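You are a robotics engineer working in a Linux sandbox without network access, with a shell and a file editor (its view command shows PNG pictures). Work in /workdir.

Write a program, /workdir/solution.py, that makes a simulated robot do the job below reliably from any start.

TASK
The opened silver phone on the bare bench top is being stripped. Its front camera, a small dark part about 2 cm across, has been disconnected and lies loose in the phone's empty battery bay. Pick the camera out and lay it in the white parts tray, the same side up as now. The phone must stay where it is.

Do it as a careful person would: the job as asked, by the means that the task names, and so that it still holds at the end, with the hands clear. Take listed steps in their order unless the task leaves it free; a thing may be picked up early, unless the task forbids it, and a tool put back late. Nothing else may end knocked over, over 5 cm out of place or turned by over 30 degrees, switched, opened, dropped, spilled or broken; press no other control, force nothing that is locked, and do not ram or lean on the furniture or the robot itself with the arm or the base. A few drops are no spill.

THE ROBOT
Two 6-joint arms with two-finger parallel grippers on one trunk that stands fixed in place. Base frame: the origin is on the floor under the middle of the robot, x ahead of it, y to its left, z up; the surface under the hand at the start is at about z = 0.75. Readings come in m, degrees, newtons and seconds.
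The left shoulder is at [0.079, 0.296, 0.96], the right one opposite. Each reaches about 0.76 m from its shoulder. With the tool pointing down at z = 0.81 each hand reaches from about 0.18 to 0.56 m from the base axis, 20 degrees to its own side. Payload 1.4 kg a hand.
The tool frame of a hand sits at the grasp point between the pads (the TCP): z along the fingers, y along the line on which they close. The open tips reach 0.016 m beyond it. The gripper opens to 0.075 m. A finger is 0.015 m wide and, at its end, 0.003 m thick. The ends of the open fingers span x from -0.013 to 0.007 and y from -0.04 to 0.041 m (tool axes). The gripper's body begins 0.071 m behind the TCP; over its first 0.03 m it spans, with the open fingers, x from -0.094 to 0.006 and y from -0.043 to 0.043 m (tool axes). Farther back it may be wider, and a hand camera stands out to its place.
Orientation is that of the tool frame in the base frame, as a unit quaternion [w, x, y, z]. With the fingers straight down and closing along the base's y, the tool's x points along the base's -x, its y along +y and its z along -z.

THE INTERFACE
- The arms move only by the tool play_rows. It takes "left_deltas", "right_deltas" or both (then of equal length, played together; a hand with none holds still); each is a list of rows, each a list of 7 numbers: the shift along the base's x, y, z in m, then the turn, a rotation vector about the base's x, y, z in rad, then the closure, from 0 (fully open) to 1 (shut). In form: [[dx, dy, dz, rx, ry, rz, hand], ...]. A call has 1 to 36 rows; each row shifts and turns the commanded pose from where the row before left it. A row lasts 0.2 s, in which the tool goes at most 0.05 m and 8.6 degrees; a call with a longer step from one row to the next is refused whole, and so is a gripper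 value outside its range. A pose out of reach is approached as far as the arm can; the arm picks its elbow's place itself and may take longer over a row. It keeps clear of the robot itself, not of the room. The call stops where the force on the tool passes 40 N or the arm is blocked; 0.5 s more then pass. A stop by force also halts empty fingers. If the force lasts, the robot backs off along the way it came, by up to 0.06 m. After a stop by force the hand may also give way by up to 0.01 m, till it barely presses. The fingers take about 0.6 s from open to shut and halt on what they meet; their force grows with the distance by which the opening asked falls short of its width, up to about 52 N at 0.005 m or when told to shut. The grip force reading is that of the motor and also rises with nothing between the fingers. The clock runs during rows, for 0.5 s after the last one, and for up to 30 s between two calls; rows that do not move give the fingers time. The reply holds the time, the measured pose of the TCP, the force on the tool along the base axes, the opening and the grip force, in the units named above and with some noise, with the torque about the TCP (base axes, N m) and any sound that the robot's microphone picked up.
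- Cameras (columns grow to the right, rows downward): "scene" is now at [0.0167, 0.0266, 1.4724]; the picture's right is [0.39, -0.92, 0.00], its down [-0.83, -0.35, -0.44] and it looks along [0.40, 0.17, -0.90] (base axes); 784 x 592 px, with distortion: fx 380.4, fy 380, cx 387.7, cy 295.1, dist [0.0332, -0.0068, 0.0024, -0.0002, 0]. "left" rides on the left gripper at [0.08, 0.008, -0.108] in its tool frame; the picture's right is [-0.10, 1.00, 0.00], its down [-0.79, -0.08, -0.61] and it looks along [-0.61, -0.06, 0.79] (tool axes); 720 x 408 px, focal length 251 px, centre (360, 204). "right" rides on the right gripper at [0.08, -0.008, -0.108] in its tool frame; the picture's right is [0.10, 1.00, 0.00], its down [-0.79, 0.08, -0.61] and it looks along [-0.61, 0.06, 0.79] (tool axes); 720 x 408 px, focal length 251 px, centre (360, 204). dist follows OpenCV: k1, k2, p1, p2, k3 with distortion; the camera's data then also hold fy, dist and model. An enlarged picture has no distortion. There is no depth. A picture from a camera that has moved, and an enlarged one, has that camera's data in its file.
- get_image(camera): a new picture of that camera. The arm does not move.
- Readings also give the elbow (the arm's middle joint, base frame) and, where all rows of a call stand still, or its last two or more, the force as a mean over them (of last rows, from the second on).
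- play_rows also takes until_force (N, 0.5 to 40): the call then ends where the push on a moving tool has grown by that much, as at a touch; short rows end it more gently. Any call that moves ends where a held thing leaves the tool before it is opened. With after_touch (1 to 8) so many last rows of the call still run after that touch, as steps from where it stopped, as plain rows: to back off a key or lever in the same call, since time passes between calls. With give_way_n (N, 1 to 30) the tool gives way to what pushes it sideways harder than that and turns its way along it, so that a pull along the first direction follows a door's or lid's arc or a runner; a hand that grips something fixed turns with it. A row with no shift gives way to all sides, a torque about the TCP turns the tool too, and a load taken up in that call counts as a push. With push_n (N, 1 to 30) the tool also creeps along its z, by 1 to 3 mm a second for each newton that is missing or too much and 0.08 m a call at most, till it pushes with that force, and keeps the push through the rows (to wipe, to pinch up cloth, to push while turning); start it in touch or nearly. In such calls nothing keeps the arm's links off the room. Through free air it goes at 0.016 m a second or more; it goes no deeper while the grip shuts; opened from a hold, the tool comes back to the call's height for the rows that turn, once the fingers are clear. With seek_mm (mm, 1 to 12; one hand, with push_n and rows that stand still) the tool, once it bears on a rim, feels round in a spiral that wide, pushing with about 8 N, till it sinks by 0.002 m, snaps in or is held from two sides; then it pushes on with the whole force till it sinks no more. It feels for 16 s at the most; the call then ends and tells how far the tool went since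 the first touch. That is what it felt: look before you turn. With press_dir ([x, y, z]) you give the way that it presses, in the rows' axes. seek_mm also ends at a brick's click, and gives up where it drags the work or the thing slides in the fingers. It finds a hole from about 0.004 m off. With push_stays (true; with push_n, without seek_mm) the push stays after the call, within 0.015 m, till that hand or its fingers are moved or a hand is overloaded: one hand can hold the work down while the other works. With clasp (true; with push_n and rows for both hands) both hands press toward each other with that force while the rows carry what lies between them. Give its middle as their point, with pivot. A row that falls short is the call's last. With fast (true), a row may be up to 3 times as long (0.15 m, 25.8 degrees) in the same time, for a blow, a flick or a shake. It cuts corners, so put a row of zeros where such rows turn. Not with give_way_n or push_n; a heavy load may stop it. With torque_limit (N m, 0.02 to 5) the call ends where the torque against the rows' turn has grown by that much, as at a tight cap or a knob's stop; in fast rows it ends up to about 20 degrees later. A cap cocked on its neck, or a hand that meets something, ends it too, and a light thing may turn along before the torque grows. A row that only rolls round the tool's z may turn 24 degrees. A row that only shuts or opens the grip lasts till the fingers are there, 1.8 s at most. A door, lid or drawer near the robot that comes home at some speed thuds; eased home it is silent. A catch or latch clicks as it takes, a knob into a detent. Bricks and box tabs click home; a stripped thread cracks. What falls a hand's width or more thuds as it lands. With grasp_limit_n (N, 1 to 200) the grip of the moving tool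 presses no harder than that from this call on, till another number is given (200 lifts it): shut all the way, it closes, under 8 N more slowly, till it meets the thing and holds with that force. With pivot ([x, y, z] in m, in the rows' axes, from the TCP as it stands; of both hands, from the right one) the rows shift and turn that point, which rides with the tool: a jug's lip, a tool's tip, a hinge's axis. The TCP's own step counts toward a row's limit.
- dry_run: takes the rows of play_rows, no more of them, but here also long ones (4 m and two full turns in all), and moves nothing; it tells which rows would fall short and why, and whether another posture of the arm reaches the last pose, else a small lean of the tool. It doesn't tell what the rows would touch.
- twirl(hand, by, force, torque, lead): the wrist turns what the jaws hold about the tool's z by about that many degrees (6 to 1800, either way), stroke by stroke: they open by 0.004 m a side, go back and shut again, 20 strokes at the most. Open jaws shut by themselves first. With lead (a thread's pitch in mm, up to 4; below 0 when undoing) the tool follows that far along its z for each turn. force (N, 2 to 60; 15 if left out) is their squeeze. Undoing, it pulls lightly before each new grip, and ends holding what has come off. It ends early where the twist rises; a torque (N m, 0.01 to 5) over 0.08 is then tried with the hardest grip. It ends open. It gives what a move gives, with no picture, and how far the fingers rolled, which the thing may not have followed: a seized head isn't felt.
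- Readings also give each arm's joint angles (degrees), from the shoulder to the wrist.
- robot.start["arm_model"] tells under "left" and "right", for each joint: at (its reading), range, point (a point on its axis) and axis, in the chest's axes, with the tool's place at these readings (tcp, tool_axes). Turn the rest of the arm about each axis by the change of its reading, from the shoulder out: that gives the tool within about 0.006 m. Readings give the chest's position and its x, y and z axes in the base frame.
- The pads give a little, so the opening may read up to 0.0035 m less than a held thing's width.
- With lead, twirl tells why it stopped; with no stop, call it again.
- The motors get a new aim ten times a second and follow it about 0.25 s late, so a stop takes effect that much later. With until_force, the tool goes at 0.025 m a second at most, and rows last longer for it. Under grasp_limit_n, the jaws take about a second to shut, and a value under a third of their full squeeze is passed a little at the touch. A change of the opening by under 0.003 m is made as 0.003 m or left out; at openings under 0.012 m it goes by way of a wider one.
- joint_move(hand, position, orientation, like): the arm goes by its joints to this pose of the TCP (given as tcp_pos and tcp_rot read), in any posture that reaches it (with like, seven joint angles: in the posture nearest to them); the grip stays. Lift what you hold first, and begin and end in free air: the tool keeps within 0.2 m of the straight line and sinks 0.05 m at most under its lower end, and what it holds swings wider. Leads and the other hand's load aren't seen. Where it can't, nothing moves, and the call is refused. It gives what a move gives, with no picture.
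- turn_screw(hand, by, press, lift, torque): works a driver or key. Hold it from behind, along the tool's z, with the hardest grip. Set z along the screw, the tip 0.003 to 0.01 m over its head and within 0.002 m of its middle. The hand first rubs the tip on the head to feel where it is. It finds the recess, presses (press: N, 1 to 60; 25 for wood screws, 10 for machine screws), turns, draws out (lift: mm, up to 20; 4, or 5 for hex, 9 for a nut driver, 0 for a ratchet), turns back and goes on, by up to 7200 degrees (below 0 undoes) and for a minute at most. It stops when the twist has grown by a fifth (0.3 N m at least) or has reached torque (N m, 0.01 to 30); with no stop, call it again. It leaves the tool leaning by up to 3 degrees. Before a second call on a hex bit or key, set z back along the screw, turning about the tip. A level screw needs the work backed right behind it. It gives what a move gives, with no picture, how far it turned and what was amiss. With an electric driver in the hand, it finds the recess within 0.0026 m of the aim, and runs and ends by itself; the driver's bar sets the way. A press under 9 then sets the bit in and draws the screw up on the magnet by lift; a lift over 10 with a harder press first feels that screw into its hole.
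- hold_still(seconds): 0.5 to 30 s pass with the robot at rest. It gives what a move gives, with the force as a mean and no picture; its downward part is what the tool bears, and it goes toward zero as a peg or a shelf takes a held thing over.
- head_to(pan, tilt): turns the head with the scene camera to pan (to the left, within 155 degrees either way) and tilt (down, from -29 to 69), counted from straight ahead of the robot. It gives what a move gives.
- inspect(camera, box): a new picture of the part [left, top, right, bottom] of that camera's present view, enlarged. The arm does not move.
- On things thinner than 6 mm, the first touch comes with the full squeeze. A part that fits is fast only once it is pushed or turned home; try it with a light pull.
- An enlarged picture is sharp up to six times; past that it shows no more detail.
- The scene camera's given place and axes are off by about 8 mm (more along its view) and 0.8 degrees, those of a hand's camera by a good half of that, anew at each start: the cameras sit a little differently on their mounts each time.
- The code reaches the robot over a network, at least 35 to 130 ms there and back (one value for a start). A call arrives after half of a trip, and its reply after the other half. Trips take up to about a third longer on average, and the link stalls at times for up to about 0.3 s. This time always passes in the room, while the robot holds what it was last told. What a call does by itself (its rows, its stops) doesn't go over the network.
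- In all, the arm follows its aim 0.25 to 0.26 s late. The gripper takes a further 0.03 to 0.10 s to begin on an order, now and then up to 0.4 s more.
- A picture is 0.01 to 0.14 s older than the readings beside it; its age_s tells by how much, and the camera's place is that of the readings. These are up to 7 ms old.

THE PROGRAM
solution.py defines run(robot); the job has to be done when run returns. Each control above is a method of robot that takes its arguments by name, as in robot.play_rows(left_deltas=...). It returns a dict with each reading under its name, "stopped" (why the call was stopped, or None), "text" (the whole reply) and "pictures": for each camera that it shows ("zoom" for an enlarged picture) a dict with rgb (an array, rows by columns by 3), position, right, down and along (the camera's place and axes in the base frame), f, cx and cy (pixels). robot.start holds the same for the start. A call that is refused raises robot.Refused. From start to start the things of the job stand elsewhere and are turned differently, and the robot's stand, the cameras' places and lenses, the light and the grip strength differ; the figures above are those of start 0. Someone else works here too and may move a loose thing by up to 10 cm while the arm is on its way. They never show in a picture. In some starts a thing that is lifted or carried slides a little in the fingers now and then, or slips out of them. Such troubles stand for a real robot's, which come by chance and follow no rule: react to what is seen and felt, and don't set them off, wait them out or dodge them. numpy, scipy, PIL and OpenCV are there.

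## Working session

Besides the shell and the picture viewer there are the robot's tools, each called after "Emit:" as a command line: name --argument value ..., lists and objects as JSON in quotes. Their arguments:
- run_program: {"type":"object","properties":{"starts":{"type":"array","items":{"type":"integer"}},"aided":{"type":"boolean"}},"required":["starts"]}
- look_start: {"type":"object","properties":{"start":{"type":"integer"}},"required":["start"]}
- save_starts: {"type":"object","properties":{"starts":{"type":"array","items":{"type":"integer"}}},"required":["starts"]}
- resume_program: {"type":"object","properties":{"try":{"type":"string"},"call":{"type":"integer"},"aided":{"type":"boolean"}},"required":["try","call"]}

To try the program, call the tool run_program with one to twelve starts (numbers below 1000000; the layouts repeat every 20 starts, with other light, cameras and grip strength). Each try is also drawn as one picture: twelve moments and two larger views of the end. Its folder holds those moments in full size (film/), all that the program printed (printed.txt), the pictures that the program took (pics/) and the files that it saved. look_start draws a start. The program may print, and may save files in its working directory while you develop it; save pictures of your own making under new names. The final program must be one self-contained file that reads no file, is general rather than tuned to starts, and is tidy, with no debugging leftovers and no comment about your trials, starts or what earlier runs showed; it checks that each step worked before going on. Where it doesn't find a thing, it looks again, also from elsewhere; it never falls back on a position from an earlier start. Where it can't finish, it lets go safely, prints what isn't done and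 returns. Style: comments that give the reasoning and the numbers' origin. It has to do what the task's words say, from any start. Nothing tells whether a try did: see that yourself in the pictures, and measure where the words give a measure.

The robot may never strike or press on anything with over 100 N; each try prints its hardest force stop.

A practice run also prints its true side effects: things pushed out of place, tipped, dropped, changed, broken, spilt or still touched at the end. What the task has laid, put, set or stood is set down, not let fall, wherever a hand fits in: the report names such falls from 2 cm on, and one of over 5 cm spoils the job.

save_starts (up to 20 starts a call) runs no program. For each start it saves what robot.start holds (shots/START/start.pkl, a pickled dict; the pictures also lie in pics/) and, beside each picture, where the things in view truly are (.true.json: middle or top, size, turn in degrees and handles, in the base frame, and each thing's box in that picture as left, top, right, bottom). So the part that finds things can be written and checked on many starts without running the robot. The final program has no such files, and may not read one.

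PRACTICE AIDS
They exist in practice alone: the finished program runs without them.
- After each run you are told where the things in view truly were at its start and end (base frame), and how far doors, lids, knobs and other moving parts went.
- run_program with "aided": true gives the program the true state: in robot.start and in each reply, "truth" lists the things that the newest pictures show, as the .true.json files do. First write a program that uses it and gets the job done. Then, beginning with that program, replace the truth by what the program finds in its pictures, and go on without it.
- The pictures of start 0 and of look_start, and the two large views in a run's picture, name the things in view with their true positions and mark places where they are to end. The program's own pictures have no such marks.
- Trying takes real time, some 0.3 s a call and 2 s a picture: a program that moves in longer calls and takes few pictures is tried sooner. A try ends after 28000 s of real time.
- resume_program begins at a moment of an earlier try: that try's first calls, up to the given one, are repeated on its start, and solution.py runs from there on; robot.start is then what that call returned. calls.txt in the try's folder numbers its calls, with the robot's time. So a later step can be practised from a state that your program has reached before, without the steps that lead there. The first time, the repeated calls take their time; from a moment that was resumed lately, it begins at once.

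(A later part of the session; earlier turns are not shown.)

```bash
cd /workdir; cat > kin.py <<'E'
import numpy as np
from scipy.spatial.transform import Rotation as Rot
def q2R(q): return Rot.from_quat([q[1],q[2],q[3],q[0]]).as_matrix()
def turn(v): return Rot.from_rotvec(v).as_matrix()
def rotvec(R): return Rot.from_matrix(R).as_rotvec()
class Chain:
    def __init__(self,start,hand):
        m=start['arm_model'][hand]
        used=[i for i,a in enumerate(m['axis']) if np.any(a)]
        self.used=used
        A=np.array(start['chest axes']).T; o=np.array(start['chest position'])
        self.q0=np.radians(m['at'])[used]; self.limits=np.radians(m['range'])[used]
        self.points=np.array(m['point'])[used]@A.T+o
        ax=np.array(m['axis'])[used]@A.T; self.axes=ax/np.linalg.norm(ax,axis=1)[:,None]
        self.p0=A@m['tcp']+o; self.R0=Rot.from_matrix(A@np.array(m['tool_axes']).T).as_matrix()
    def fk(self,q):
        R=np.eye(3); t=np.zeros(3); ax=[];pt=[]
        for a,p,T in zip(self.axes,self.points,turn(self.axes*(q-self.q0)[:,None])):
            ax.append(R@a); pt.append(R@p+t)
            t=t+R@(p-T@p); R=R@T
        p=R@self.p0+t
        return p,R@self.R0,np.vstack([np.cross(ax,p-np.array(pt)).T,np.array(ax).T])
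    def ik(self,p,R,q):
        q=np.array(q,float)
        for _ in range(40):
            a,B,J=self.fk(q)
            e=np.r_[p-a,rotvec(R@B.T)]
            if np.abs(e).max()<1e-5: return q
            d=np.linalg.solve(J.T@J+1e-6*np.eye(6),J.T@e)
            q=np.clip(q+d*min(1,0.4/np.abs(d).max()),*self.limits.T)
        return None
DOWN=np.diag([-1.,1,-1])
def tool(yaw,tilt): return turn([0,0,np.radians(yaw)])@turn([0,-np.radians(tilt),0])@DOWN
E
python3 - <<'E'
from kin import *
import pickle,json
np.set_printoptions(precision=0,suppress=True,linewidth=200)
s=pickle.load(open('shots/0/start.pkl','rb'))
C={h:Chain(s,h) for h in('left','right')}
for h in C:
  print(h)
  for xy in [(0.43,0.052),(0.43,0.102),(0.43,0.152),(0.48,0.052),(0.48,0.102),(0.48,0.152),(0.53,0.102),(0.53,0.052)]:
    out=[]
    for t in (0,5,10,15,20,25,30,35):
        R=tool(0,t); q=C[h].ik(np.array([*xy,0.751])-0.016*R[:,2],R,C[h].q0)
        out.append('      --      ' if q is None else '%3.0f %3.0f %3.0f %3.0f'%tuple(np.degrees(q[2:])))
    print(xy,' | '.join(out))
E
cat > solution.py <<'E'
import pickle
E
cat kin.py >> solution.py; cat >> solution.py <<'E'
def run(robot):
    s=robot.start; log=[]
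    rng=np.random.default_rng(0)
    for h,sg in (('left',1),('right',-1)):
        C=Chain(s,h); p=np.array(s[h+'_tcp_pos']); R=q2R(s[h+'_tcp_rot']); q=C.q0
        def go(P,Rn):
            nonlocal p,R,q
            d=P-p; rv=rotvec(Rn@R.T)
            n=int(max(np.linalg.norm(d)/0.03,np.linalg.norm(rv)/0.1))+1
            r=robot.play_rows(**{h+'_deltas':[list(d/n)+list(rv/n)+[0.7]]*n})
            p,R=P,Rn
            q=C.ik(p,R,q); qm=C.ik(np.array(r[h+'_tcp_pos']),q2R(r[h+'_tcp_rot']),q)
            log.append((h,q,qm,np.radians(r[h+'_joint angles'])[C.used]))
        go(np.array([0.25,sg*0.25,0.93]),DOWN)
        for P,Rn in (([0.46,sg*0.1,0.82],tool(0,15)),([0.38,sg*0.1,0.82],tool(0,0))):
            go(np.array(P),Rn); qb=q.copy()
            for sgn in (1,-1):
                for k in range(7):
                    go(*C.fk(qb+np.radians(sgn*(-1.8+0.6*(k+1)))*np.array([1,1,-1,1,1,1.]))[:2])
        go(np.array([0.25,sg*0.28,0.93]),DOWN)
    pickle.dump(log,open('log.pkl','wb'))
E
```

```text
left
(0.43, 0.052)  65  56  90  31 |  74  48  93  32 |  82  40  95  33 |  89  32  98  33 |  96  25 101  34 | 102  17 105  34 | 107  10 108  34 | 112   2 111  34
(0.43, 0.102)  76  50  90  26 |  84  42  92  26 |  92  35  95  27 |  98  27  97  28 | 105  19 100  28 | 111  12 102  28 | 116   4 105  28 | 121  -4 108  28
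(0.43, 0.152)  84  47  90  20 |  92  39  92  20 |  99  31  94  21 | 105  23  96  21 | 112  15  98  22 | 118   7 100  22 | 123  -1 102  22 | 129 -10 105  22
(0.48, 0.052)  34  71  90  28 |  51  59  92  29 |  63  49  95  29 |  72  40  98  30 |  81  31 100  30 |  88  23 103  30 |  95  15 106  30 | 101   6 109  30
(0.48, 0.102)  53  62  90  23 |  64  52  92  24 |  74  43  94  24 |  83  34  96  25 |  90  26  99  25 |  97  17 101  25 | 104   9 104  25 | 110   0 106  25
(0.48, 0.152)  63  57  90  18 |  73  47  92  18 |  82  39  93  19 |  90  30  95  19 |  97  21  97  19 | 104  13  99  19 | 111   4 101  19 | 116  -5 103  19
(0.53, 0.102)       --       |  28  70  92  22 |  49  55  94  22 |  62  44  96  22 |  73  34  98  23 |  81  24 100  23 |  89  15 102  22 |  96   6 105  22
(0.53, 0.052)       --       |       --       |  27  66  95  27 |  48  51  97  27 |  61  40 100  27 |  71  30 102  27 |  79  21 105  27 |  87  12 108  27
right
(0.43, 0.052)       --       |  33  68  93  41 |  49  57  97  42 |  59  48 100  43 |  68  40 104  43 |  75  33 108  44 |  81  26 112  44 |  87  19 116  44
(0.43, 0.102)       --       |       --       |       --       |  27  65 101  47 |  45  53 105  47 |  55  44 109  48 |  63  36 113  48 |  70  29 117  48
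(0.43, 0.152)       --       |       --       |       --       |       --       |       --       |       --       |  31  54 114  51 |  45  43 118  51
(0.48, 0.052)       --       |       --       |       --       |  28  63 100  39 |  47  50 103  40 |  58  40 107  40 |  67  31 110  40 |  74  23 114  39
(0.48, 0.102)       --       |       --       |       --       |       --       |       --       |  23  59 108  44 |  43  44 112  43 |  54  35 116  43
(0.48, 0.152)       --       |       --       |       --       |       --       |       --       |       --       |       --       |       --      
(0.53, 0.102)       --       |       --       |       --       |       --       |       --       |       --       |       --       |       --      
(0.53, 0.052)       --       |       --       |       --       |       --       |       --       |  23  57 105  36 |  45  41 109  36 |  57  30 112  36
```

Emit:
run_program --starts '[0,2,5]' --aided false

```text
start 0: the program ran to its end; ended at 60 s after 64 calls; force stops 0; side effects: none; picture: runs/005_start0/film.png
truly, at the start (base frame, m): front camera middle [0.476, 0.149, 0.753], turned -90.0 degrees; white parts tray top [0.422, -0.036, 0.753], turned -24.0 degrees; opened phone middle [0.48, 0.14, 0.753], turned -90.0 degrees; parts tray middle [0.422, -0.036, 0.757], turned -24.0 degrees; speaker module middle [0.43, 0.12, 0.753], turned -90.0 degrees; logic board middle [0.49, 0.132, 0.753], turned -90.0 degrees; speaker module middle [0.699, 0.306, 0.8], turned -85.0 degrees; fan dial middle [0.566, 0.581, 0.951], turned to 0.0 degrees (shut 0.0, open 120.0); fan rotor middle [0.597, 0.509, 1.156], turned to -0.2 degrees (shut 0.0, open 360.0)
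truly, at the end (base frame, m): front camera middle [0.476, 0.149, 0.753], turned -90.0 degrees; white parts tray top [0.422, -0.036, 0.753], turned -24.0 degrees; opened phone middle [0.48, 0.14, 0.753], turned -90.0 degrees; speaker module middle [0.43, 0.12, 0.753], turned -90.0 degrees; logic board middle [0.49, 0.132, 0.753], turned -90.0 degrees; parts tray middle [0.422, -0.036, 0.757], turned -24.0 degrees; fan dial middle [0.566, 0.581, 0.951], turned to 0.0 degrees (shut 0.0, open 120.0)
truly, parts that move: fan dial turns from 0 (shut) to 120 (open) degrees: 0 at the start, 0 to 0 on the way, 0 at the end; fan rotor turns from 0 (shut) to 360 (open) degrees: -0.2 at the start, -0.2 to -0.2 on the way, -0.2 at the end; brass-capped screwdriver swivel turns from 0 (shut) to 360 (open) degrees: -0.2 at the start, -0.2 to -0.2 on the way, -0.2 at the end; cross screwdriver swivel turns from 0 (shut) to 360 (open) degrees: -1.6 at the start, -1.6 to -1.6 on the way, -1.6 at the end

start 2: the program ran to its end; ended at 59 s after 64 calls; force stops 0; side effects: none; picture: runs/005_start2/film.png
truly, at the start (base frame, m): front camera middle [0.476, 0.099, 0.753], turned -90.0 degrees; white parts tray top [0.451, -0.092, 0.753], turned 121.0 degrees; opened phone middle [0.48, 0.09, 0.753], turned -90.0 degrees; speaker module middle [0.43, 0.07, 0.753], turned -90.0 degrees; logic board middle [0.49, 0.082, 0.753], turned -90.0 degrees; parts tray middle [0.451, -0.092, 0.757], turned 121.0 degrees
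truly, at the end (base frame, m): front camera middle [0.476, 0.099, 0.753], turned -90.0 degrees; white parts tray top [0.451, -0.092, 0.753], turned 121.0 degrees; opened phone middle [0.48, 0.09, 0.753], turned -90.0 degrees; speaker module middle [0.43, 0.07, 0.753], turned -90.0 degrees; parts tray middle [0.451, -0.092, 0.757], turned 121.0 degrees; logic board middle [0.49, 0.082, 0.753], turned -90.0 degrees; fan dial middle [0.566, 0.531, 0.951], turned to 0.0 degrees (shut 0.0, open 120.0); table fan middle [0.601, 0.524, 0.935], turned -90.0 degrees
truly, parts that move: fan dial turns from 0 (shut) to 120 (open) degrees: 0 at the start, 0 to 0 on the way, 0 at the end; tweezer arm turns from 0 (shut) to 3 (open) degrees: 3.2 at the start, 3.2 to 3.2 on the way, 3.2 at the end

start 5: the program ran to its end; ended at 58 s after 64 calls; force stops 0; side effects: none; picture: runs/005_start5/film.png
truly, at the start (base frame, m): front camera middle [0.476, 0.099, 0.753], turned -90.0 degrees; white parts tray top [0.394, -0.031, 0.753], turned 178.0 degrees; opened phone middle [0.48, 0.09, 0.753], turned -90.0 degrees; parts tray middle [0.394, -0.031, 0.757], turned 178.0 degrees; speaker module middle [0.43, 0.07, 0.753], turned -90.0 degrees; logic board middle [0.49, 0.082, 0.753], turned -90.0 degrees; fan dial middle [0.566, 0.531, 0.951], turned to 0.0 degrees (shut 0.0, open 120.0); fan rotor middle [0.597, 0.459, 1.156], turned to -0.2 degrees (shut 0.0, open 360.0); speaker module middle [0.699, 0.256, 0.8], turned -85.0 degrees; tilting fan head middle [0.597, 0.489, 1.157], turned to -0.0 degrees (shut 0.0, open 30.0); table fan middle [0.601, 0.524, 0.935], turned -90.0 degrees
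truly, at the end (base frame, m): front camera middle [0.476, 0.099, 0.753], turned -90.0 degrees; white parts tray top [0.394, -0.031, 0.753], turned 178.0 degrees; opened phone middle [0.48, 0.09, 0.753], turned -90.0 degrees; speaker module middle [0.43, 0.07, 0.753], turned -90.0 degrees; parts tray middle [0.394, -0.031, 0.757], turned 178.0 degrees; logic board middle [0.49, 0.082, 0.753], turned -90.0 degrees; fan dial middle [0.566, 0.531, 0.951], turned to 0.0 degrees (shut 0.0, open 120.0); table fan middle [0.601, 0.524, 0.935], turned -90.0 degrees
truly, parts that move: fan dial turns from 0 (shut) to 120 (open) degrees: 0 at the start, 0 to 0 on the way, 0 at the end; fan rotor turns from 0 (shut) to 360 (open) degrees: -0.2 at the start, -0.2 to -0.2 on the way, -0.2 at the end; tilting fan head turns from 0 (shut) to 30 (open) degrees: -0 at the start, -0 to -0 on the way, -0 at the end; cross screwdriver swivel turns from 0 (shut) to 360 (open) degrees: -1.6 at the start, -1.6 to -1.6 on the way, -1.6 at the end; brass-capped screwdriver swivel turns from 0 (shut) to 360 (open) degrees: -0.2 at the start, -0.2 to -0.2 on the way, -0.2 at the end
```

```bash
cd /workdir; python3 - <<'E'
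import pickle,numpy as np
np.set_printoptions(precision=2,suppress=True,linewidth=200)
for s in (0,2,5):
    L=pickle.load(open(f'runs/005_start{s}/log.pkl','rb'))
    if s==0:
      for i in range(1,17):
        h,q,qm,qr=L[i]; print(h,'lead',np.degrees(q-qm),'moved',np.degrees(qm-L[i-1][2]),'ik-read',np.degrees(qm-qr))
    for b in (1,16,33,48):
        up=np.mean([L[b+k][1]-L[b+k][2] for k in (5,6,7)],0); dn=np.mean([L[b+k][1]-L[b+k][2] for k in (12,13,14)],0)
        print(s,L[b][0],'half',np.degrees(up-dn)/2,'mid',np.degrees(up+dn)/2)
E
```

```text
left lead [ 0.09  0.78 -0.71  0.02  0.36  0.05] moved [ 14.4   46.34 -36.8  -23.37   6.7   13.88] ik-read [-0.   -0.09  0.11 -0.09  0.   -0.04]
left lead [-0.4  -0.35  0.01  0.08 -0.42 -0.56] moved [-0.71 -0.06  0.48 -1.26 -0.42 -0.58] ik-read [-0.01 -0.05  0.09 -0.04 -0.02  0.07]
left lead [-0.12  0.06 -0.43  0.39  0.03  0.07] moved [ 0.32  0.18 -0.15  0.29  0.14 -0.03] ik-read [ 0.01  0.03 -0.06  0.04  0.03 -0.06]
left lead [ 0.22  0.69 -0.79  0.55  0.52  0.41] moved [ 0.26 -0.02 -0.25  0.45  0.12  0.25] ik-read [-0.03  0.01 -0.   -0.01  0.04 -0.01]
left lead [ 0.2   0.8  -0.69  0.55  0.58  0.21] moved [ 0.62  0.48 -0.7   0.6   0.53  0.8 ] ik-read [-0.02 -0.11  0.2  -0.11  0.08 -0.  ]
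left lead [ 0.2   0.49 -0.45  0.45  0.47  0.01] moved [ 0.6   0.91 -0.84  0.69  0.72  0.8 ] ik-read [-0.02  0.    0.06 -0.01 -0.01  0.09]
left lead [ 0.28  0.54 -0.68  0.57  0.54  0.45] moved [ 0.53  0.55 -0.37  0.48  0.53  0.17] ik-read [ 0.01  0.05 -0.11  0.17  0.02  0.06]
left lead [ 0.32  0.53 -0.42  0.3   0.5   0.28] moved [ 0.56  0.61 -0.86  0.87  0.64  0.77] ik-read [-0.04 -0.04  0.03  0.04  0.06  0.13]
left lead [-0.18 -0.61 -0.    0.24 -0.2  -0.24] moved [-0.7  -0.06  0.78 -1.14 -0.49 -0.68] ik-read [-0.04  0.    0.11 -0.1   0.06 -0.05]
left lead [-0.14 -0.82 -0.02 -0.05 -0.42 -0.23] moved [-0.64 -0.39  0.62 -0.32 -0.39 -0.61] ik-read [0.02 0.02 0.02 0.08 0.08 0.14]
left lead [-0.29 -0.73 -0.05 -0.09 -0.59 -0.62] moved [-0.45 -0.69  0.64 -0.55 -0.43 -0.21] ik-read [-0.03  0.03 -0.14  0.13  0.05  0.13]
left lead [-0.18 -0.92  0.31 -0.43 -0.29 -0.35] moved [-0.71 -0.41  0.23 -0.27 -0.9  -0.87] ik-read [-0.04  0.02 -0.01  0.06  0.05  0.06]
left lead [-0.18 -0.95  0.31 -0.42 -0.46 -0.14] moved [-0.6  -0.57  0.6  -0.61 -0.43 -0.81] ik-read [ 0.06  0.04 -0.1   0.15  0.12  0.05]
left lead [-0.27 -1.03  0.5  -0.42 -0.63 -0.37] moved [-0.5  -0.53  0.41 -0.6  -0.43 -0.37] ik-read [ 0.06  0.12 -0.19  0.15 -0.01 -0.02]
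left lead [-0.13 -1.15  0.67 -0.53 -0.24 -0.22] moved [-0.74 -0.48  0.42 -0.49 -0.98 -0.75] ik-read [ 0.02 -0.06  0.03 -0.03  0.    0.02]
left lead [ 0.14 -0.74  0.58 -0.11 -0.25  0.37] moved [ 4.32 -0.64  3.17 12.61 -4.25  4.79] ik-read [-0.06  0.    0.    0.07 -0.05 -0.08]
0 left half [ 0.23  0.78 -0.51  0.45  0.47  0.25] mid [ 0.04 -0.26 -0.01 -0.01  0.03  0.  ]
0 left half [ 0.13  0.79 -0.32  0.14  0.32  0.32] mid [-0.05 -0.15 -0.04  0.09 -0.11  0.05]
0 right half [ 0.23  0.81 -0.48  0.36  0.4   0.22] mid [ 0.06 -0.01 -0.29  0.18  0.17  0.02]
0 right half [ 0.21  0.78 -0.54  0.38  0.36  0.26] mid [ 0.05 -0.24  0.15 -0.02  0.07  0.01]
2 left half [ 0.22  0.7  -0.24  0.31  0.43  0.31] mid [ 0.09  0.16 -0.27  0.07  0.12  0.04]
2 left half [ 0.25  0.65 -0.36  0.25  0.4   0.4 ] mid [-0.01  0.07 -0.29  0.08 -0.13 -0.14]
2 right half [ 0.18  0.87 -0.48  0.31  0.34  0.22] mid [ 0.01 -0.14 -0.04 -0.02  0.03  0.  ]
2 right half [ 0.17  0.79 -0.53  0.37  0.31  0.3 ] mid [-0.04 -0.09 -0.21  0.2  -0.06  0.  ]
5 left half [ 0.18  0.99 -0.58  0.29  0.32  0.24] mid [ 0.12 -0.09 -0.04  0.07  0.22  0.09]
5 left half [ 0.25  0.79 -0.45  0.17  0.42  0.4 ] mid [ 0.01 -0.2  -0.06  0.06 -0.01 -0.09]
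5 right half [ 0.23  0.83 -0.6   0.5   0.35  0.32] mid [-0.04 -0.1  -0.16  0.15 -0.09 -0.11]
5 right half [ 0.33  0.74 -0.4   0.28  0.36  0.37] mid [-0.06 -0.05 -0.16  0.1  -0.01 -0.11]
```

```bash
cd /workdir; cat > arm0.py <<'E'
LAG=np.radians([0.22,0.8,0.47,0.33,0.38,0.3])
class Arm:
    def __init__(self,robot,hand):
        self.robot,self.hand=robot,hand
        self.chain=Chain(robot.start,hand); self.q=self.chain.q0
        self.read(robot.start)
        self.cmd=(self.p,self.R); self.lead=np.zeros(6); self.way=np.zeros(6); self.closure=0.
    def read(self,r):
        h=self.hand
        self.p=np.array(r[h+'_tcp_pos']); self.R=q2R(r[h+'_tcp_rot']); self.opening=r[h+'_opening']; self.reply=r
        q=self.chain.ik(self.p,self.R,self.q)
        self.q=q if q is not None else np.radians(r[h+'_joint angles'])[self.chain.used]
    def move(self,p,R,step=0.02,free=True,**k):
        d=p-self.p; rv=rotvec(R@self.R.T)
        n=int(max(np.linalg.norm(d)/step,np.linalg.norm(rv)/0.08))+1
        q=ref=self.q; rows=[]
        for i in range(1,n+1):
            q=self.chain.ik(self.p+d*i/n,turn(rv*i/n)@self.R,q)
            moves=np.abs(q-ref)>np.radians(0.12)
            way=np.where(moves,np.sign(q-ref),self.way); ref=np.where(moves,q,ref)
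            self.lead=self.lead+(way-self.way)*LAG*0.8; self.way=way
            qc=q+self.lead
            c=self.chain.fk(qc)[:2]
            rows.append([*(c[0]-self.cmd[0]),*rotvec(c[1]@self.cmd[1].T),self.closure]); self.cmd=c
        for i in range(0,len(rows),36):
            self.read(self.robot.play_rows(**{self.hand+'_deltas':np.array(rows[i:i+36]).tolist()},**k))
        if free: self.lead=qc-self.q
        print(self.hand,'goal',np.round(p*1e3,1),'err',np.round((self.p-p)*1e3,1),np.round(np.degrees(rotvec(self.R@R.T)),1),'lead',np.round(np.degrees(qc-self.q),2),'F',self.reply[self.hand+'_wrist_force'],self.reply['stopped'])
    def grip(self,c,**k):
        self.closure=c
        self.read(self.robot.play_rows(**{self.hand+'_deltas':[[0]*6+[c]]},**k))
def project(p,X):
    d=np.asarray(X)-p['position']; z=d@p['along']; x=d@p['right']/z; y=d@p['down']/z
    if p.get('dist') is not None:
        k1,k2,p1,p2,k3=p['dist']; r2=x*x+y*y; s=1+k1*r2+k2*r2*r2+k3*r2**3
        x,y=x*s+2*p1*x*y+p2*(r2+2*x*x), y*s+p1*(r2+2*y*y)+2*p2*x*y
    return np.stack([p['cx']+p['f']*x,p['cy']+p.get('fy',p['f'])*y],-1)
E
(echo "import pickle"; cat kin.py arm0.py; cat <<'E'
def run(robot):
    s=robot.start; log={}
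    T={t['name']:t for t in s['truth'][::-1]}
    c=np.array(T['front camera']['centre']); tray=np.array(T['parts tray']['centre'])
    L,Rr=Arm(robot,'left'),Arm(robot,'right')
    def snap(name,cam,X=None,half=None):
        if X is None: r=robot.get_image(camera=cam); p=r['pictures'][cam]
        else:
            u,v=X
            r=robot.inspect(camera=cam,box=[int(u-half*1.3),int(v-half),int(u+half*1.3),int(v+half)]); p=r['pictures']['zoom']
        log[name]=(p,{k:v for k,v in r.items() if k not in('pictures','text')}); return p
    for a,sg in ((L,1),(Rr,-1)):
        a.move(np.array([0.24,a.p[1],max(a.p[2],0.93)]),DOWN,0.035)
        a.move(np.array([0.24,sg*0.29,0.93]),DOWN,0.035)
    robot.head_to(pan=0,tilt=58)
    p=snap('scene','scene')
    snap('phone','scene',project(p,c),49)
    R=tool(0,12); tip=lambda X:X-0.016*R[:,2]
    L.move(tip(c+[-0.04,0.09,0.06]),R,0.035)
    snap('tips_open','left',(360,190),60)
    L.grip(0.72)
    snap('tips_near','left',(360,190),60)
    cube=c+[0.004,0.004,-0.002]
    L.move(tip(cube+[0,0,0.045]),R)
    snap('hover','left',(360,150),90)
    for i in range(2): L.move(tip(cube+[0,0,0.015]),R)
    snap('low','left',(360,150),90)
    snap('lowzoom','left',(360,170),36)
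    for d in ([0.002,0,0],[0,0.002,0],[-0.002,0,0],[0,-0.002,0],[0,0,0.002],[0,0,0]):
        for i in range(2): L.move(tip(cube+[0,0,0.015]+d),R)
    L.move(tip(cube+[0,0,0.035]),R)
    v=tray[:2]-[0.06,0.3]; yaw=np.degrees(np.arctan2(v[1],v[0])); rr=np.linalg.norm(v)
    R=tool(yaw,12 if rr<0.52 else 25); X=np.r_[np.array([0.06,0.3])+v/rr*min(rr,0.56),0.79]
    L.move(tip(X),R)
    snap('tray','left'); snap('scene2','scene')
    pickle.dump(log,open('log.pkl','wb'))
E
) > solution.py
```

```text
(no output)
```

Emit:
run_program --starts '[20,21,22,23,24,25,26,27,28,29,34,37]' --aided true

```text
start 20: the program ran to its end; ended at 26 s after 33 calls; force stops 0; side effects: none; picture: runs/006_start20/film.png
truly, at the start (base frame, m): front camera middle [0.476, 0.149, 0.753], turned -90.0 degrees; white parts tray top [0.422, -0.036, 0.753], turned -24.0 degrees; opened phone middle [0.48, 0.14, 0.753], turned -90.0 degrees; speaker module middle [0.43, 0.12, 0.753], turned -90.0 degrees; logic board middle [0.49, 0.132, 0.753], turned -90.0 degrees; parts tray middle [0.422, -0.036, 0.757], turned -24.0 degrees; rear camera middle [0.541, 0.12, 0.753], turned -90.0 degrees; speaker module middle [0.699, 0.306, 0.8], turned -85.0 degrees; fan dial middle [0.566, 0.581, 0.951], turned to 0.0 degrees (shut 0.0, open 120.0); table fan middle [0.601, 0.574, 0.935], turned -90.0 degrees; opened phone middle [0.747, 0.33, 0.8], turned -85.0 degrees; fan rotor middle [0.597, 0.509, 1.156], turned to -0.2 degrees (shut 0.0, open 360.0); logic board middle [0.757, 0.322, 0.799], turned -85.0 degrees; opened phone middle [0.759, 0.327, 0.793], turned -82.0 degrees; mobile phone middle [0.76, 0.324, 0.786], turned -88.0 degrees; logic board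 middle [0.77, 0.321, 0.792], turned -82.0 degrees
truly, at the end (base frame, m): front camera middle [0.476, 0.149, 0.753], turned -90.0 degrees; white parts tray top [0.422, -0.036, 0.753], turned -24.0 degrees; opened phone middle [0.48, 0.14, 0.753], turned -90.0 degrees; parts tray middle [0.422, -0.036, 0.757], turned -24.0 degrees; speaker module middle [0.43, 0.12, 0.753], turned -90.0 degrees; phone screw middle [0.511, 0.112, 0.753], turned -90.0 degrees; logic board middle [0.49, 0.132, 0.753], turned -90.0 degrees; rear camera middle [0.541, 0.12, 0.753], turned -90.0 degrees; curved tweezers middle [0.769, -0.089, 0.787], turned -5.0 degrees; tweezer arm middle [0.759, -0.086, 0.792], turned to 3.2 degrees (shut 0.0, open 3.0); repair mat middle [0.8, 0.05, 0.786], turned -88.0 degrees; lap desk middle [0.817, 0.078, 0.766], turned -90.0 degrees; connector plate middle [0.825, 0.108, 0.786], turned -87.0 degrees; speaker module middle [0.699, 0.306, 0.8], turned -85.0 degrees
truly, parts that move: fan dial turns from 0 (shut) to 120 (open) degrees: 0 at the start, 0 to 0 on the way, 0 at the end; fan rotor turns from 0 (shut) to 360 (open) degrees: -0.2 at the start, -0.2 to -0.2 on the way, -0.2 at the end; tweezer arm turns from 0 (shut) to 3 (open) degrees: 3.2 at the start, 3.2 to 3.2 on the way, 3.2 at the end
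 ] [-0.7  0.   0.3] lead [-0.02 -0.17  0.4  -0.46 -0.4   0.03] F [4.4, 1.2, 1.0] None
left goal [432.7 239.  828.7] err [ 1.5 -2.8  2.8] [-0.5 -0.6 -0. ] lead [ 0.24  0.72 -0.72 -0.    0.51  0.4 ] F [-7.0, 1.7, 0.8] None
left goal [476.7 153.  811.7] err [-1.   0.1  0.4] [-0.2 -0.3  0.1] lead [ 0.27  1.28 -1.62  1.21  0.63  0.31] F [-7.1, 3.0, 0.9] None
left goal [476.7 153.  781.7] err [ 2.  -1.3  1.2] [ 0.2 -0.1 -0.1] lead [0.1  0.91 0.14 0.02 0.37 0.28] F [-0.6, 0.1, 1.3] None
left goal [476.7 153.  781.7] err [-0.9  0.8 -1.5] [-0.   0.3  0.2] lead [-0.14 -0.53  0.08 -0.04 -0.14  0.14] F [2.7, -1.1, 0.0] None
left goal [478.7 153.  781.7] err [-0.5  0.1 -0.3] [ 0.   0.2 -0.1] lead [-0.13  0.67 -0.59  0.32 -0.07 -0.23] F [-8.9, 3.0, 1.3] None
left goal [478.7 153.  781.7] err [ 1.8 -0.5  0.5] [ 0.1 -0.2 -0.1] lead [-0.19  0.45 -0.04 -0.41 -0.24 -0.14] F [-0.7, 0.5, 0.5] None
left goal [476.7 155.  781.7] err [-2.6  0.9 -3.1] [0.  0.2 0. ] lead [-0.16 -0.75 -0.21  0.27 -0.17 -0.13] F [8.9, -2.6, -1.7] None
left goal [476.7 155.  781.7] err [0.8 0.  3.3] [-0.1  0.1 -0. ] lead [-0.08 -0.58 -0.42  0.06 -0.03 -0.06] F [-0.5, 0.1, -0.9] None
left goal [474.7 153.  781.7] err [ 1.1 -0.1 -0.6] [-0.  -0.3  0.3] lead [ 0.29 -0.63  0.26 -0.09  0.45  0.11] F [8.0, -1.4, -2.4] None
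left goal [474.7 153.  781.7] err [-3.5  0.3 -1.6] [ 0.3  0.5 -0.3] lead [ 0.15 -0.6  -0.17  0.28 -0.2  -0.19] F [-2.9, 1.1, -1.0] None
left goal [476.7 151.  781.7] err [ 3.5 -1.2  4.1] [-0.3 -0.7  0.2] lead [ 0.15  1.02 -0.53  0.31 -0.24  0.1 ] F [-4.8, 3.1, 2.1] None
left goal [476.7 151.  781.7] err [-1.4  0.8 -1.4] [ 0.2  0.4 -0.1] lead [ 0.15  0.8   0.3  -0.   -0.32 -0.27] F [-2.0, 0.2, 1.2] None
left goal [476.7 153.  783.7] err [-1.1  0.7 -3.3] [0.  0.4 0. ] lead [-0.11 -0.9   0.26  0.08 -0.17 -0.21] F [5.7, -2.3, -2.3] None
left goal [476.7 153.  783.7] err [-1.4  1.2 -1.1] [0.2 0.2 0. ] lead [-0.08 -0.88 -0.05  0.12  0.29 -0.18] F [2.4, -0.1, -2.2] None
left goal [476.7 153.  781.7] err [ 2.5 -1.4  1.6] [-0.2 -0.6 -0. ] lead [-0.14  0.57 -0.71  0.   -0.32 -0.21] F [-3.4, 1.5, 1.5] None
left goal [476.7 153.  781.7] err [0.7 0.2 2.2] [-0.1 -0.1  0.1] lead [-0.05  0.76 -0.5   0.22 -0.22 -0.24] F [-3.5, 1.0, 0.4] None
left goal [476.7 153.  801.7] err [-1.7  1.  -4.4] [0.2 0.7 0. ] lead [ 0.01 -1.23 -0.28 -0.07 -0.19 -0.21] F [-0.4, -1.5, -1.7] None
left goal [419.6 -33.7 805.7] err [ 1.2 -2.8  4.7] [-0.6 -0.6 -0.3] lead [ 0.22  0.58 -0.2   0.16 -0.16 -0.01] F [2.2, -1.8, 0.2] None

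start 21: the program ran to its end; ended at 27 s after 33 calls; force stops 0; side effects: none; picture: runs/006_start21/film.png
truly, at the start (base frame, m): front camera middle [0.426, 0.099, 0.753], turned -90.0 degrees; white parts tray top [0.337, -0.108, 0.753], turned -27.0 degrees; opened phone middle [0.43, 0.09, 0.753], turned -90.0 degrees; parts tray middle [0.337, -0.108, 0.757], turned -27.0 degrees; speaker module middle [0.38, 0.07, 0.753], turned -90.0 degrees; logic board middle [0.439, 0.082, 0.753], turned -90.0 degrees; rear camera middle [0.491, 0.07, 0.753], turned -90.0 degrees; fan rotor middle [0.547, 0.46, 1.156], turned to -0.2 degrees (shut 0.0, open 360.0); tweezer arm middle [0.709, -0.136, 0.792], turned to 3.2 degrees (shut 0.0, open 3.0)
truly, at the end (base frame, m): front camera middle [0.426, 0.099, 0.753], turned -90.0 degrees; white parts tray top [0.337, -0.108, 0.753], turned -27.0 degrees; opened phone middle [0.43, 0.09, 0.753], turned -90.0 degrees; parts tray middle [0.337, -0.108, 0.757], turned -27.0 degrees; speaker module middle [0.38, 0.07, 0.753], turned -90.0 degrees; logic board middle [0.439, 0.082, 0.753], turned -90.0 degrees; curved tweezers middle [0.719, -0.139, 0.787], turned -5.0 degrees; tweezer arm middle [0.709, -0.136, 0.792], turned to 3.2 degrees (shut 0.0, open 3.0); repair mat middle [0.75, 0.0, 0.786], turned -88.0 degrees; right folding leg middle [0.768, -0.087, 0.76], turned to 0.1 degrees (shut 0.0, open 102.0)
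truly, parts that move: fan rotor turns from 0 (shut) to 360 (open) degrees: -0.2 at the start, -0.2 to -0.2 on the way, -0.2 at the end; tweezer arm turns from 0 (shut) to 3 (open) degrees: 3.2 at the start, 3.2 to 3.2 on the way, 3.2 at the end; tilting fan head turns from 0 (shut) to 30 (open) degrees: -0 at the start, -0 to -0 on the way, -0 at the end; fan dial turns from 0 (shut) to 120 (open) degrees: 0 at the start, 0 to 0 on the way, 0 at the end; right folding leg turns from 0 (shut) to 102 (open) degrees: 0.1 at the start, 0.1 to 0.1 on the way, 0.1 at the end
.9] [-0.1  0.2  0. ] lead [ 0.01 -0.64  0.14  0.31 -0.4  -0.17] F [1.7, 1.5, 1.7] None
left goal [382.7 189.  828.7] err [-2.9  0.5 -4.5] [-0.2  0.7 -0. ] lead [-0.02  0.56 -0.53 -0.1   0.39 -0.02] F [-3.1, 2.0, 1.3] None
left goal [426.7 103.  811.7] err [-0.6  1.6  0.3] [ 0.1  0.2 -0.3] lead [ 0.11  0.66 -0.6   0.22  0.42  0.44] F [-6.2, 4.3, 0.5] None
left goal [426.7 103.  781.7] err [1.  0.8 0. ] [ 0.1 -0.2  0. ] lead [ 0.2   0.65  0.18 -0.21  0.26  0.55] F [-0.7, 0.6, 1.3] None
left goal [426.7 103.  781.7] err [-0.7  0.3 -2.3] [-0.1  0.2  0.2] lead [ 0.28  0.45 -0.05  0.11 -0.17  0.38] F [-0.5, 0.4, 1.2] None
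left goal [428.7 103.  781.7] err [0.3 0.4 0.9] [ 0. -0.  0.] lead [ 0.34  0.57 -0.78  0.54  0.42 -0.04] F [-3.3, 1.7, 0.9] None
left goal [428.7 103.  781.7] err [ 0.5 -0.1  0.2] [ 0. -0.  0.] lead [ 0.35  0.54 -0.65  0.49  0.4  -0.02] F [-2.9, 1.2, 1.6] None
left goal [426.7 105.  781.7] err [ 1.  -1.5 -0.5] [ 0.1 -0.  -0.2] lead [ 0.17 -1.11  0.65 -0.24  0.27  0.04] F [3.0, -1.1, -1.5] None
left goal [426.7 105.  781.7] err [-1.2  0.5 -1.7] [0.  0.3 0. ] lead [-0.14 -1.27  0.51 -0.19 -0.2   0.06] F [4.6, -1.8, -0.3] None
left goal [424.7 103.  781.7] err [ 0.2 -0.3  0.5] [-0.  -0.2  0.3] lead [ 0.18 -1.14  0.41 -0.09  0.29  0.17] F [7.5, -2.7, -1.6] None
left goal [424.7 103.  781.7] err [-1.2 -0.  -0.7] [0.3 0.1 0. ] lead [-0.01  0.08  0.35 -0.21 -0.01 -0.47] F [-6.6, 3.6, 1.4] None
left goal [426.7 101.  781.7] err [ 0.9 -1.3  2.6] [-0.3 -0.1 -0.1] lead [ 0.    0.28 -0.06  0.   -0.33 -0.37] F [-8.0, 3.8, 1.2] None
left goal [426.7 101.  781.7] err [ 0.3 -0.2 -0.5] [-0.2 -0.3 -0.1] lead [ 0.02  0.43  0.27  0.11  0.36 -0.23] F [0.4, -0.3, 1.8] None
left goal [426.7 103.  783.7] err [-2.2  2.4 -1.5] [0.5 0.5 0. ] lead [-0.25 -0.97 -0.62  0.23  0.21 -0.16] F [1.6, -3.0, -2.2] None
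left goal [426.7 103.  783.7] err [ 2.2 -1.   0.9] [-0.2 -0.3  0.1] lead [-0.19 -1.04 -0.27 -0.22 -0.33 -0.21] F [-1.5, 0.5, -1.6] None
left goal [426.7 103.  781.7] err [-0.4  0.1  0. ] [-0.2 -0.  -0.1] lead [-0.14  0.43  0.15  0.08 -0.13 -0.05] F [-1.5, 1.0, 0.4] None
left goal [426.7 103.  781.7] err [-1.6  1.1  0.1] [0.2 0.2 0.1] lead [-0.15  0.6  -0.86  0.43  0.35  0.3 ] F [0.8, -0.3, -0.2] None
left goal [426.7 103.  801.7] err [ 0.3  0.6 -4.2] [0.  0.3 0. ] lead [-0.   -1.33 -0.79  0.75 -0.1  -0.06] F [-2.0, 1.1, -1.6] None
left goal [ 335.1 -105.2  805.7] err [-0.2 -0.8  5.6] [-0.3 -0.5  0.3] lead [ 0.19  0.89 -1.25  0.86 -0.46 -0.45] F [-5.3, 8.0, 0.7] None

start 22: the program ran to its end; ended at 29 s after 33 calls; force stops 0; side effects: none; picture: runs/006_start22/film.png
truly, at the start (base frame, m): front camera middle [0.476, 0.099, 0.753], turned -90.0 degrees; white parts tray top [0.451, -0.092, 0.753], turned 121.0 degrees; opened phone middle [0.48, 0.09, 0.753], turned -90.0 degrees; speaker module middle [0.43, 0.07, 0.753], turned -90.0 degrees; logic board middle [0.489, 0.082, 0.753], turned -90.0 degrees; parts tray middle [0.451, -0.092, 0.757], turned 121.0 degrees; rear camera middle [0.541, 0.07, 0.753], turned -90.0 degrees
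truly, at the end (base frame, m): front camera middle [0.476, 0.099, 0.753], turned -90.0 degrees; white parts tray top [0.451, -0.092, 0.753], turned 121.0 degrees; opened phone middle [0.48, 0.09, 0.753], turned -90.0 degrees; parts tray middle [0.451, -0.092, 0.757], turned 121.0 degrees; speaker module middle [0.43, 0.07, 0.753], turned -90.0 degrees; phone screw middle [0.448, 0.077, 0.753], turned -90.0 degrees; logic board middle [0.489, 0.082, 0.753], turned -90.0 degrees; curved tweezers middle [0.769, -0.139, 0.787], turned -5.0 degrees; tweezer arm middle [0.759, -0.136, 0.792], turned to 3.2 degrees (shut 0.0, open 3.0); repair mat middle [0.8, 0.0, 0.786], turned -88.0 degrees; right folding leg middle [0.818, -0.087, 0.76], turned to 0.1 degrees (shut 0.0, open 102.0); lap desk middle [0.817, 0.028, 0.766], turned -90.0 degrees; connector plate middle [0.825, 0.058, 0.786], turned -87.0 degrees; speaker module middle [0.699, 0.256, 0.8], turned -85.0 degrees; flat screwdriver middle [0.873, -0.095, 0.799], turned 177.0 degrees; flat screwdriver swivel middle [0.876, -0.042, 0.8], turned to 0.0 degrees (shut 0.0, open 360.0)
truly, parts that move: fan dial turns from 0 (shut) to 120 (open) degrees: 0 at the start, 0 to 0 on the way, 0 at the end; tweezer arm turns from 0 (shut) to 3 (open) degrees: 3.2 at the start, 3.2 to 3.2 on the way, 3.2 at the end; right folding leg turns from 0 (shut) to 102 (open) degrees: 0.1 at the start, 0.1 to 0.1 on the way, 0.1 at the end; flat screwdriver swivel turns from 0 (shut) to 360 (open) degrees: 0 at the start, 0 to 0 on the way, 0 at the end
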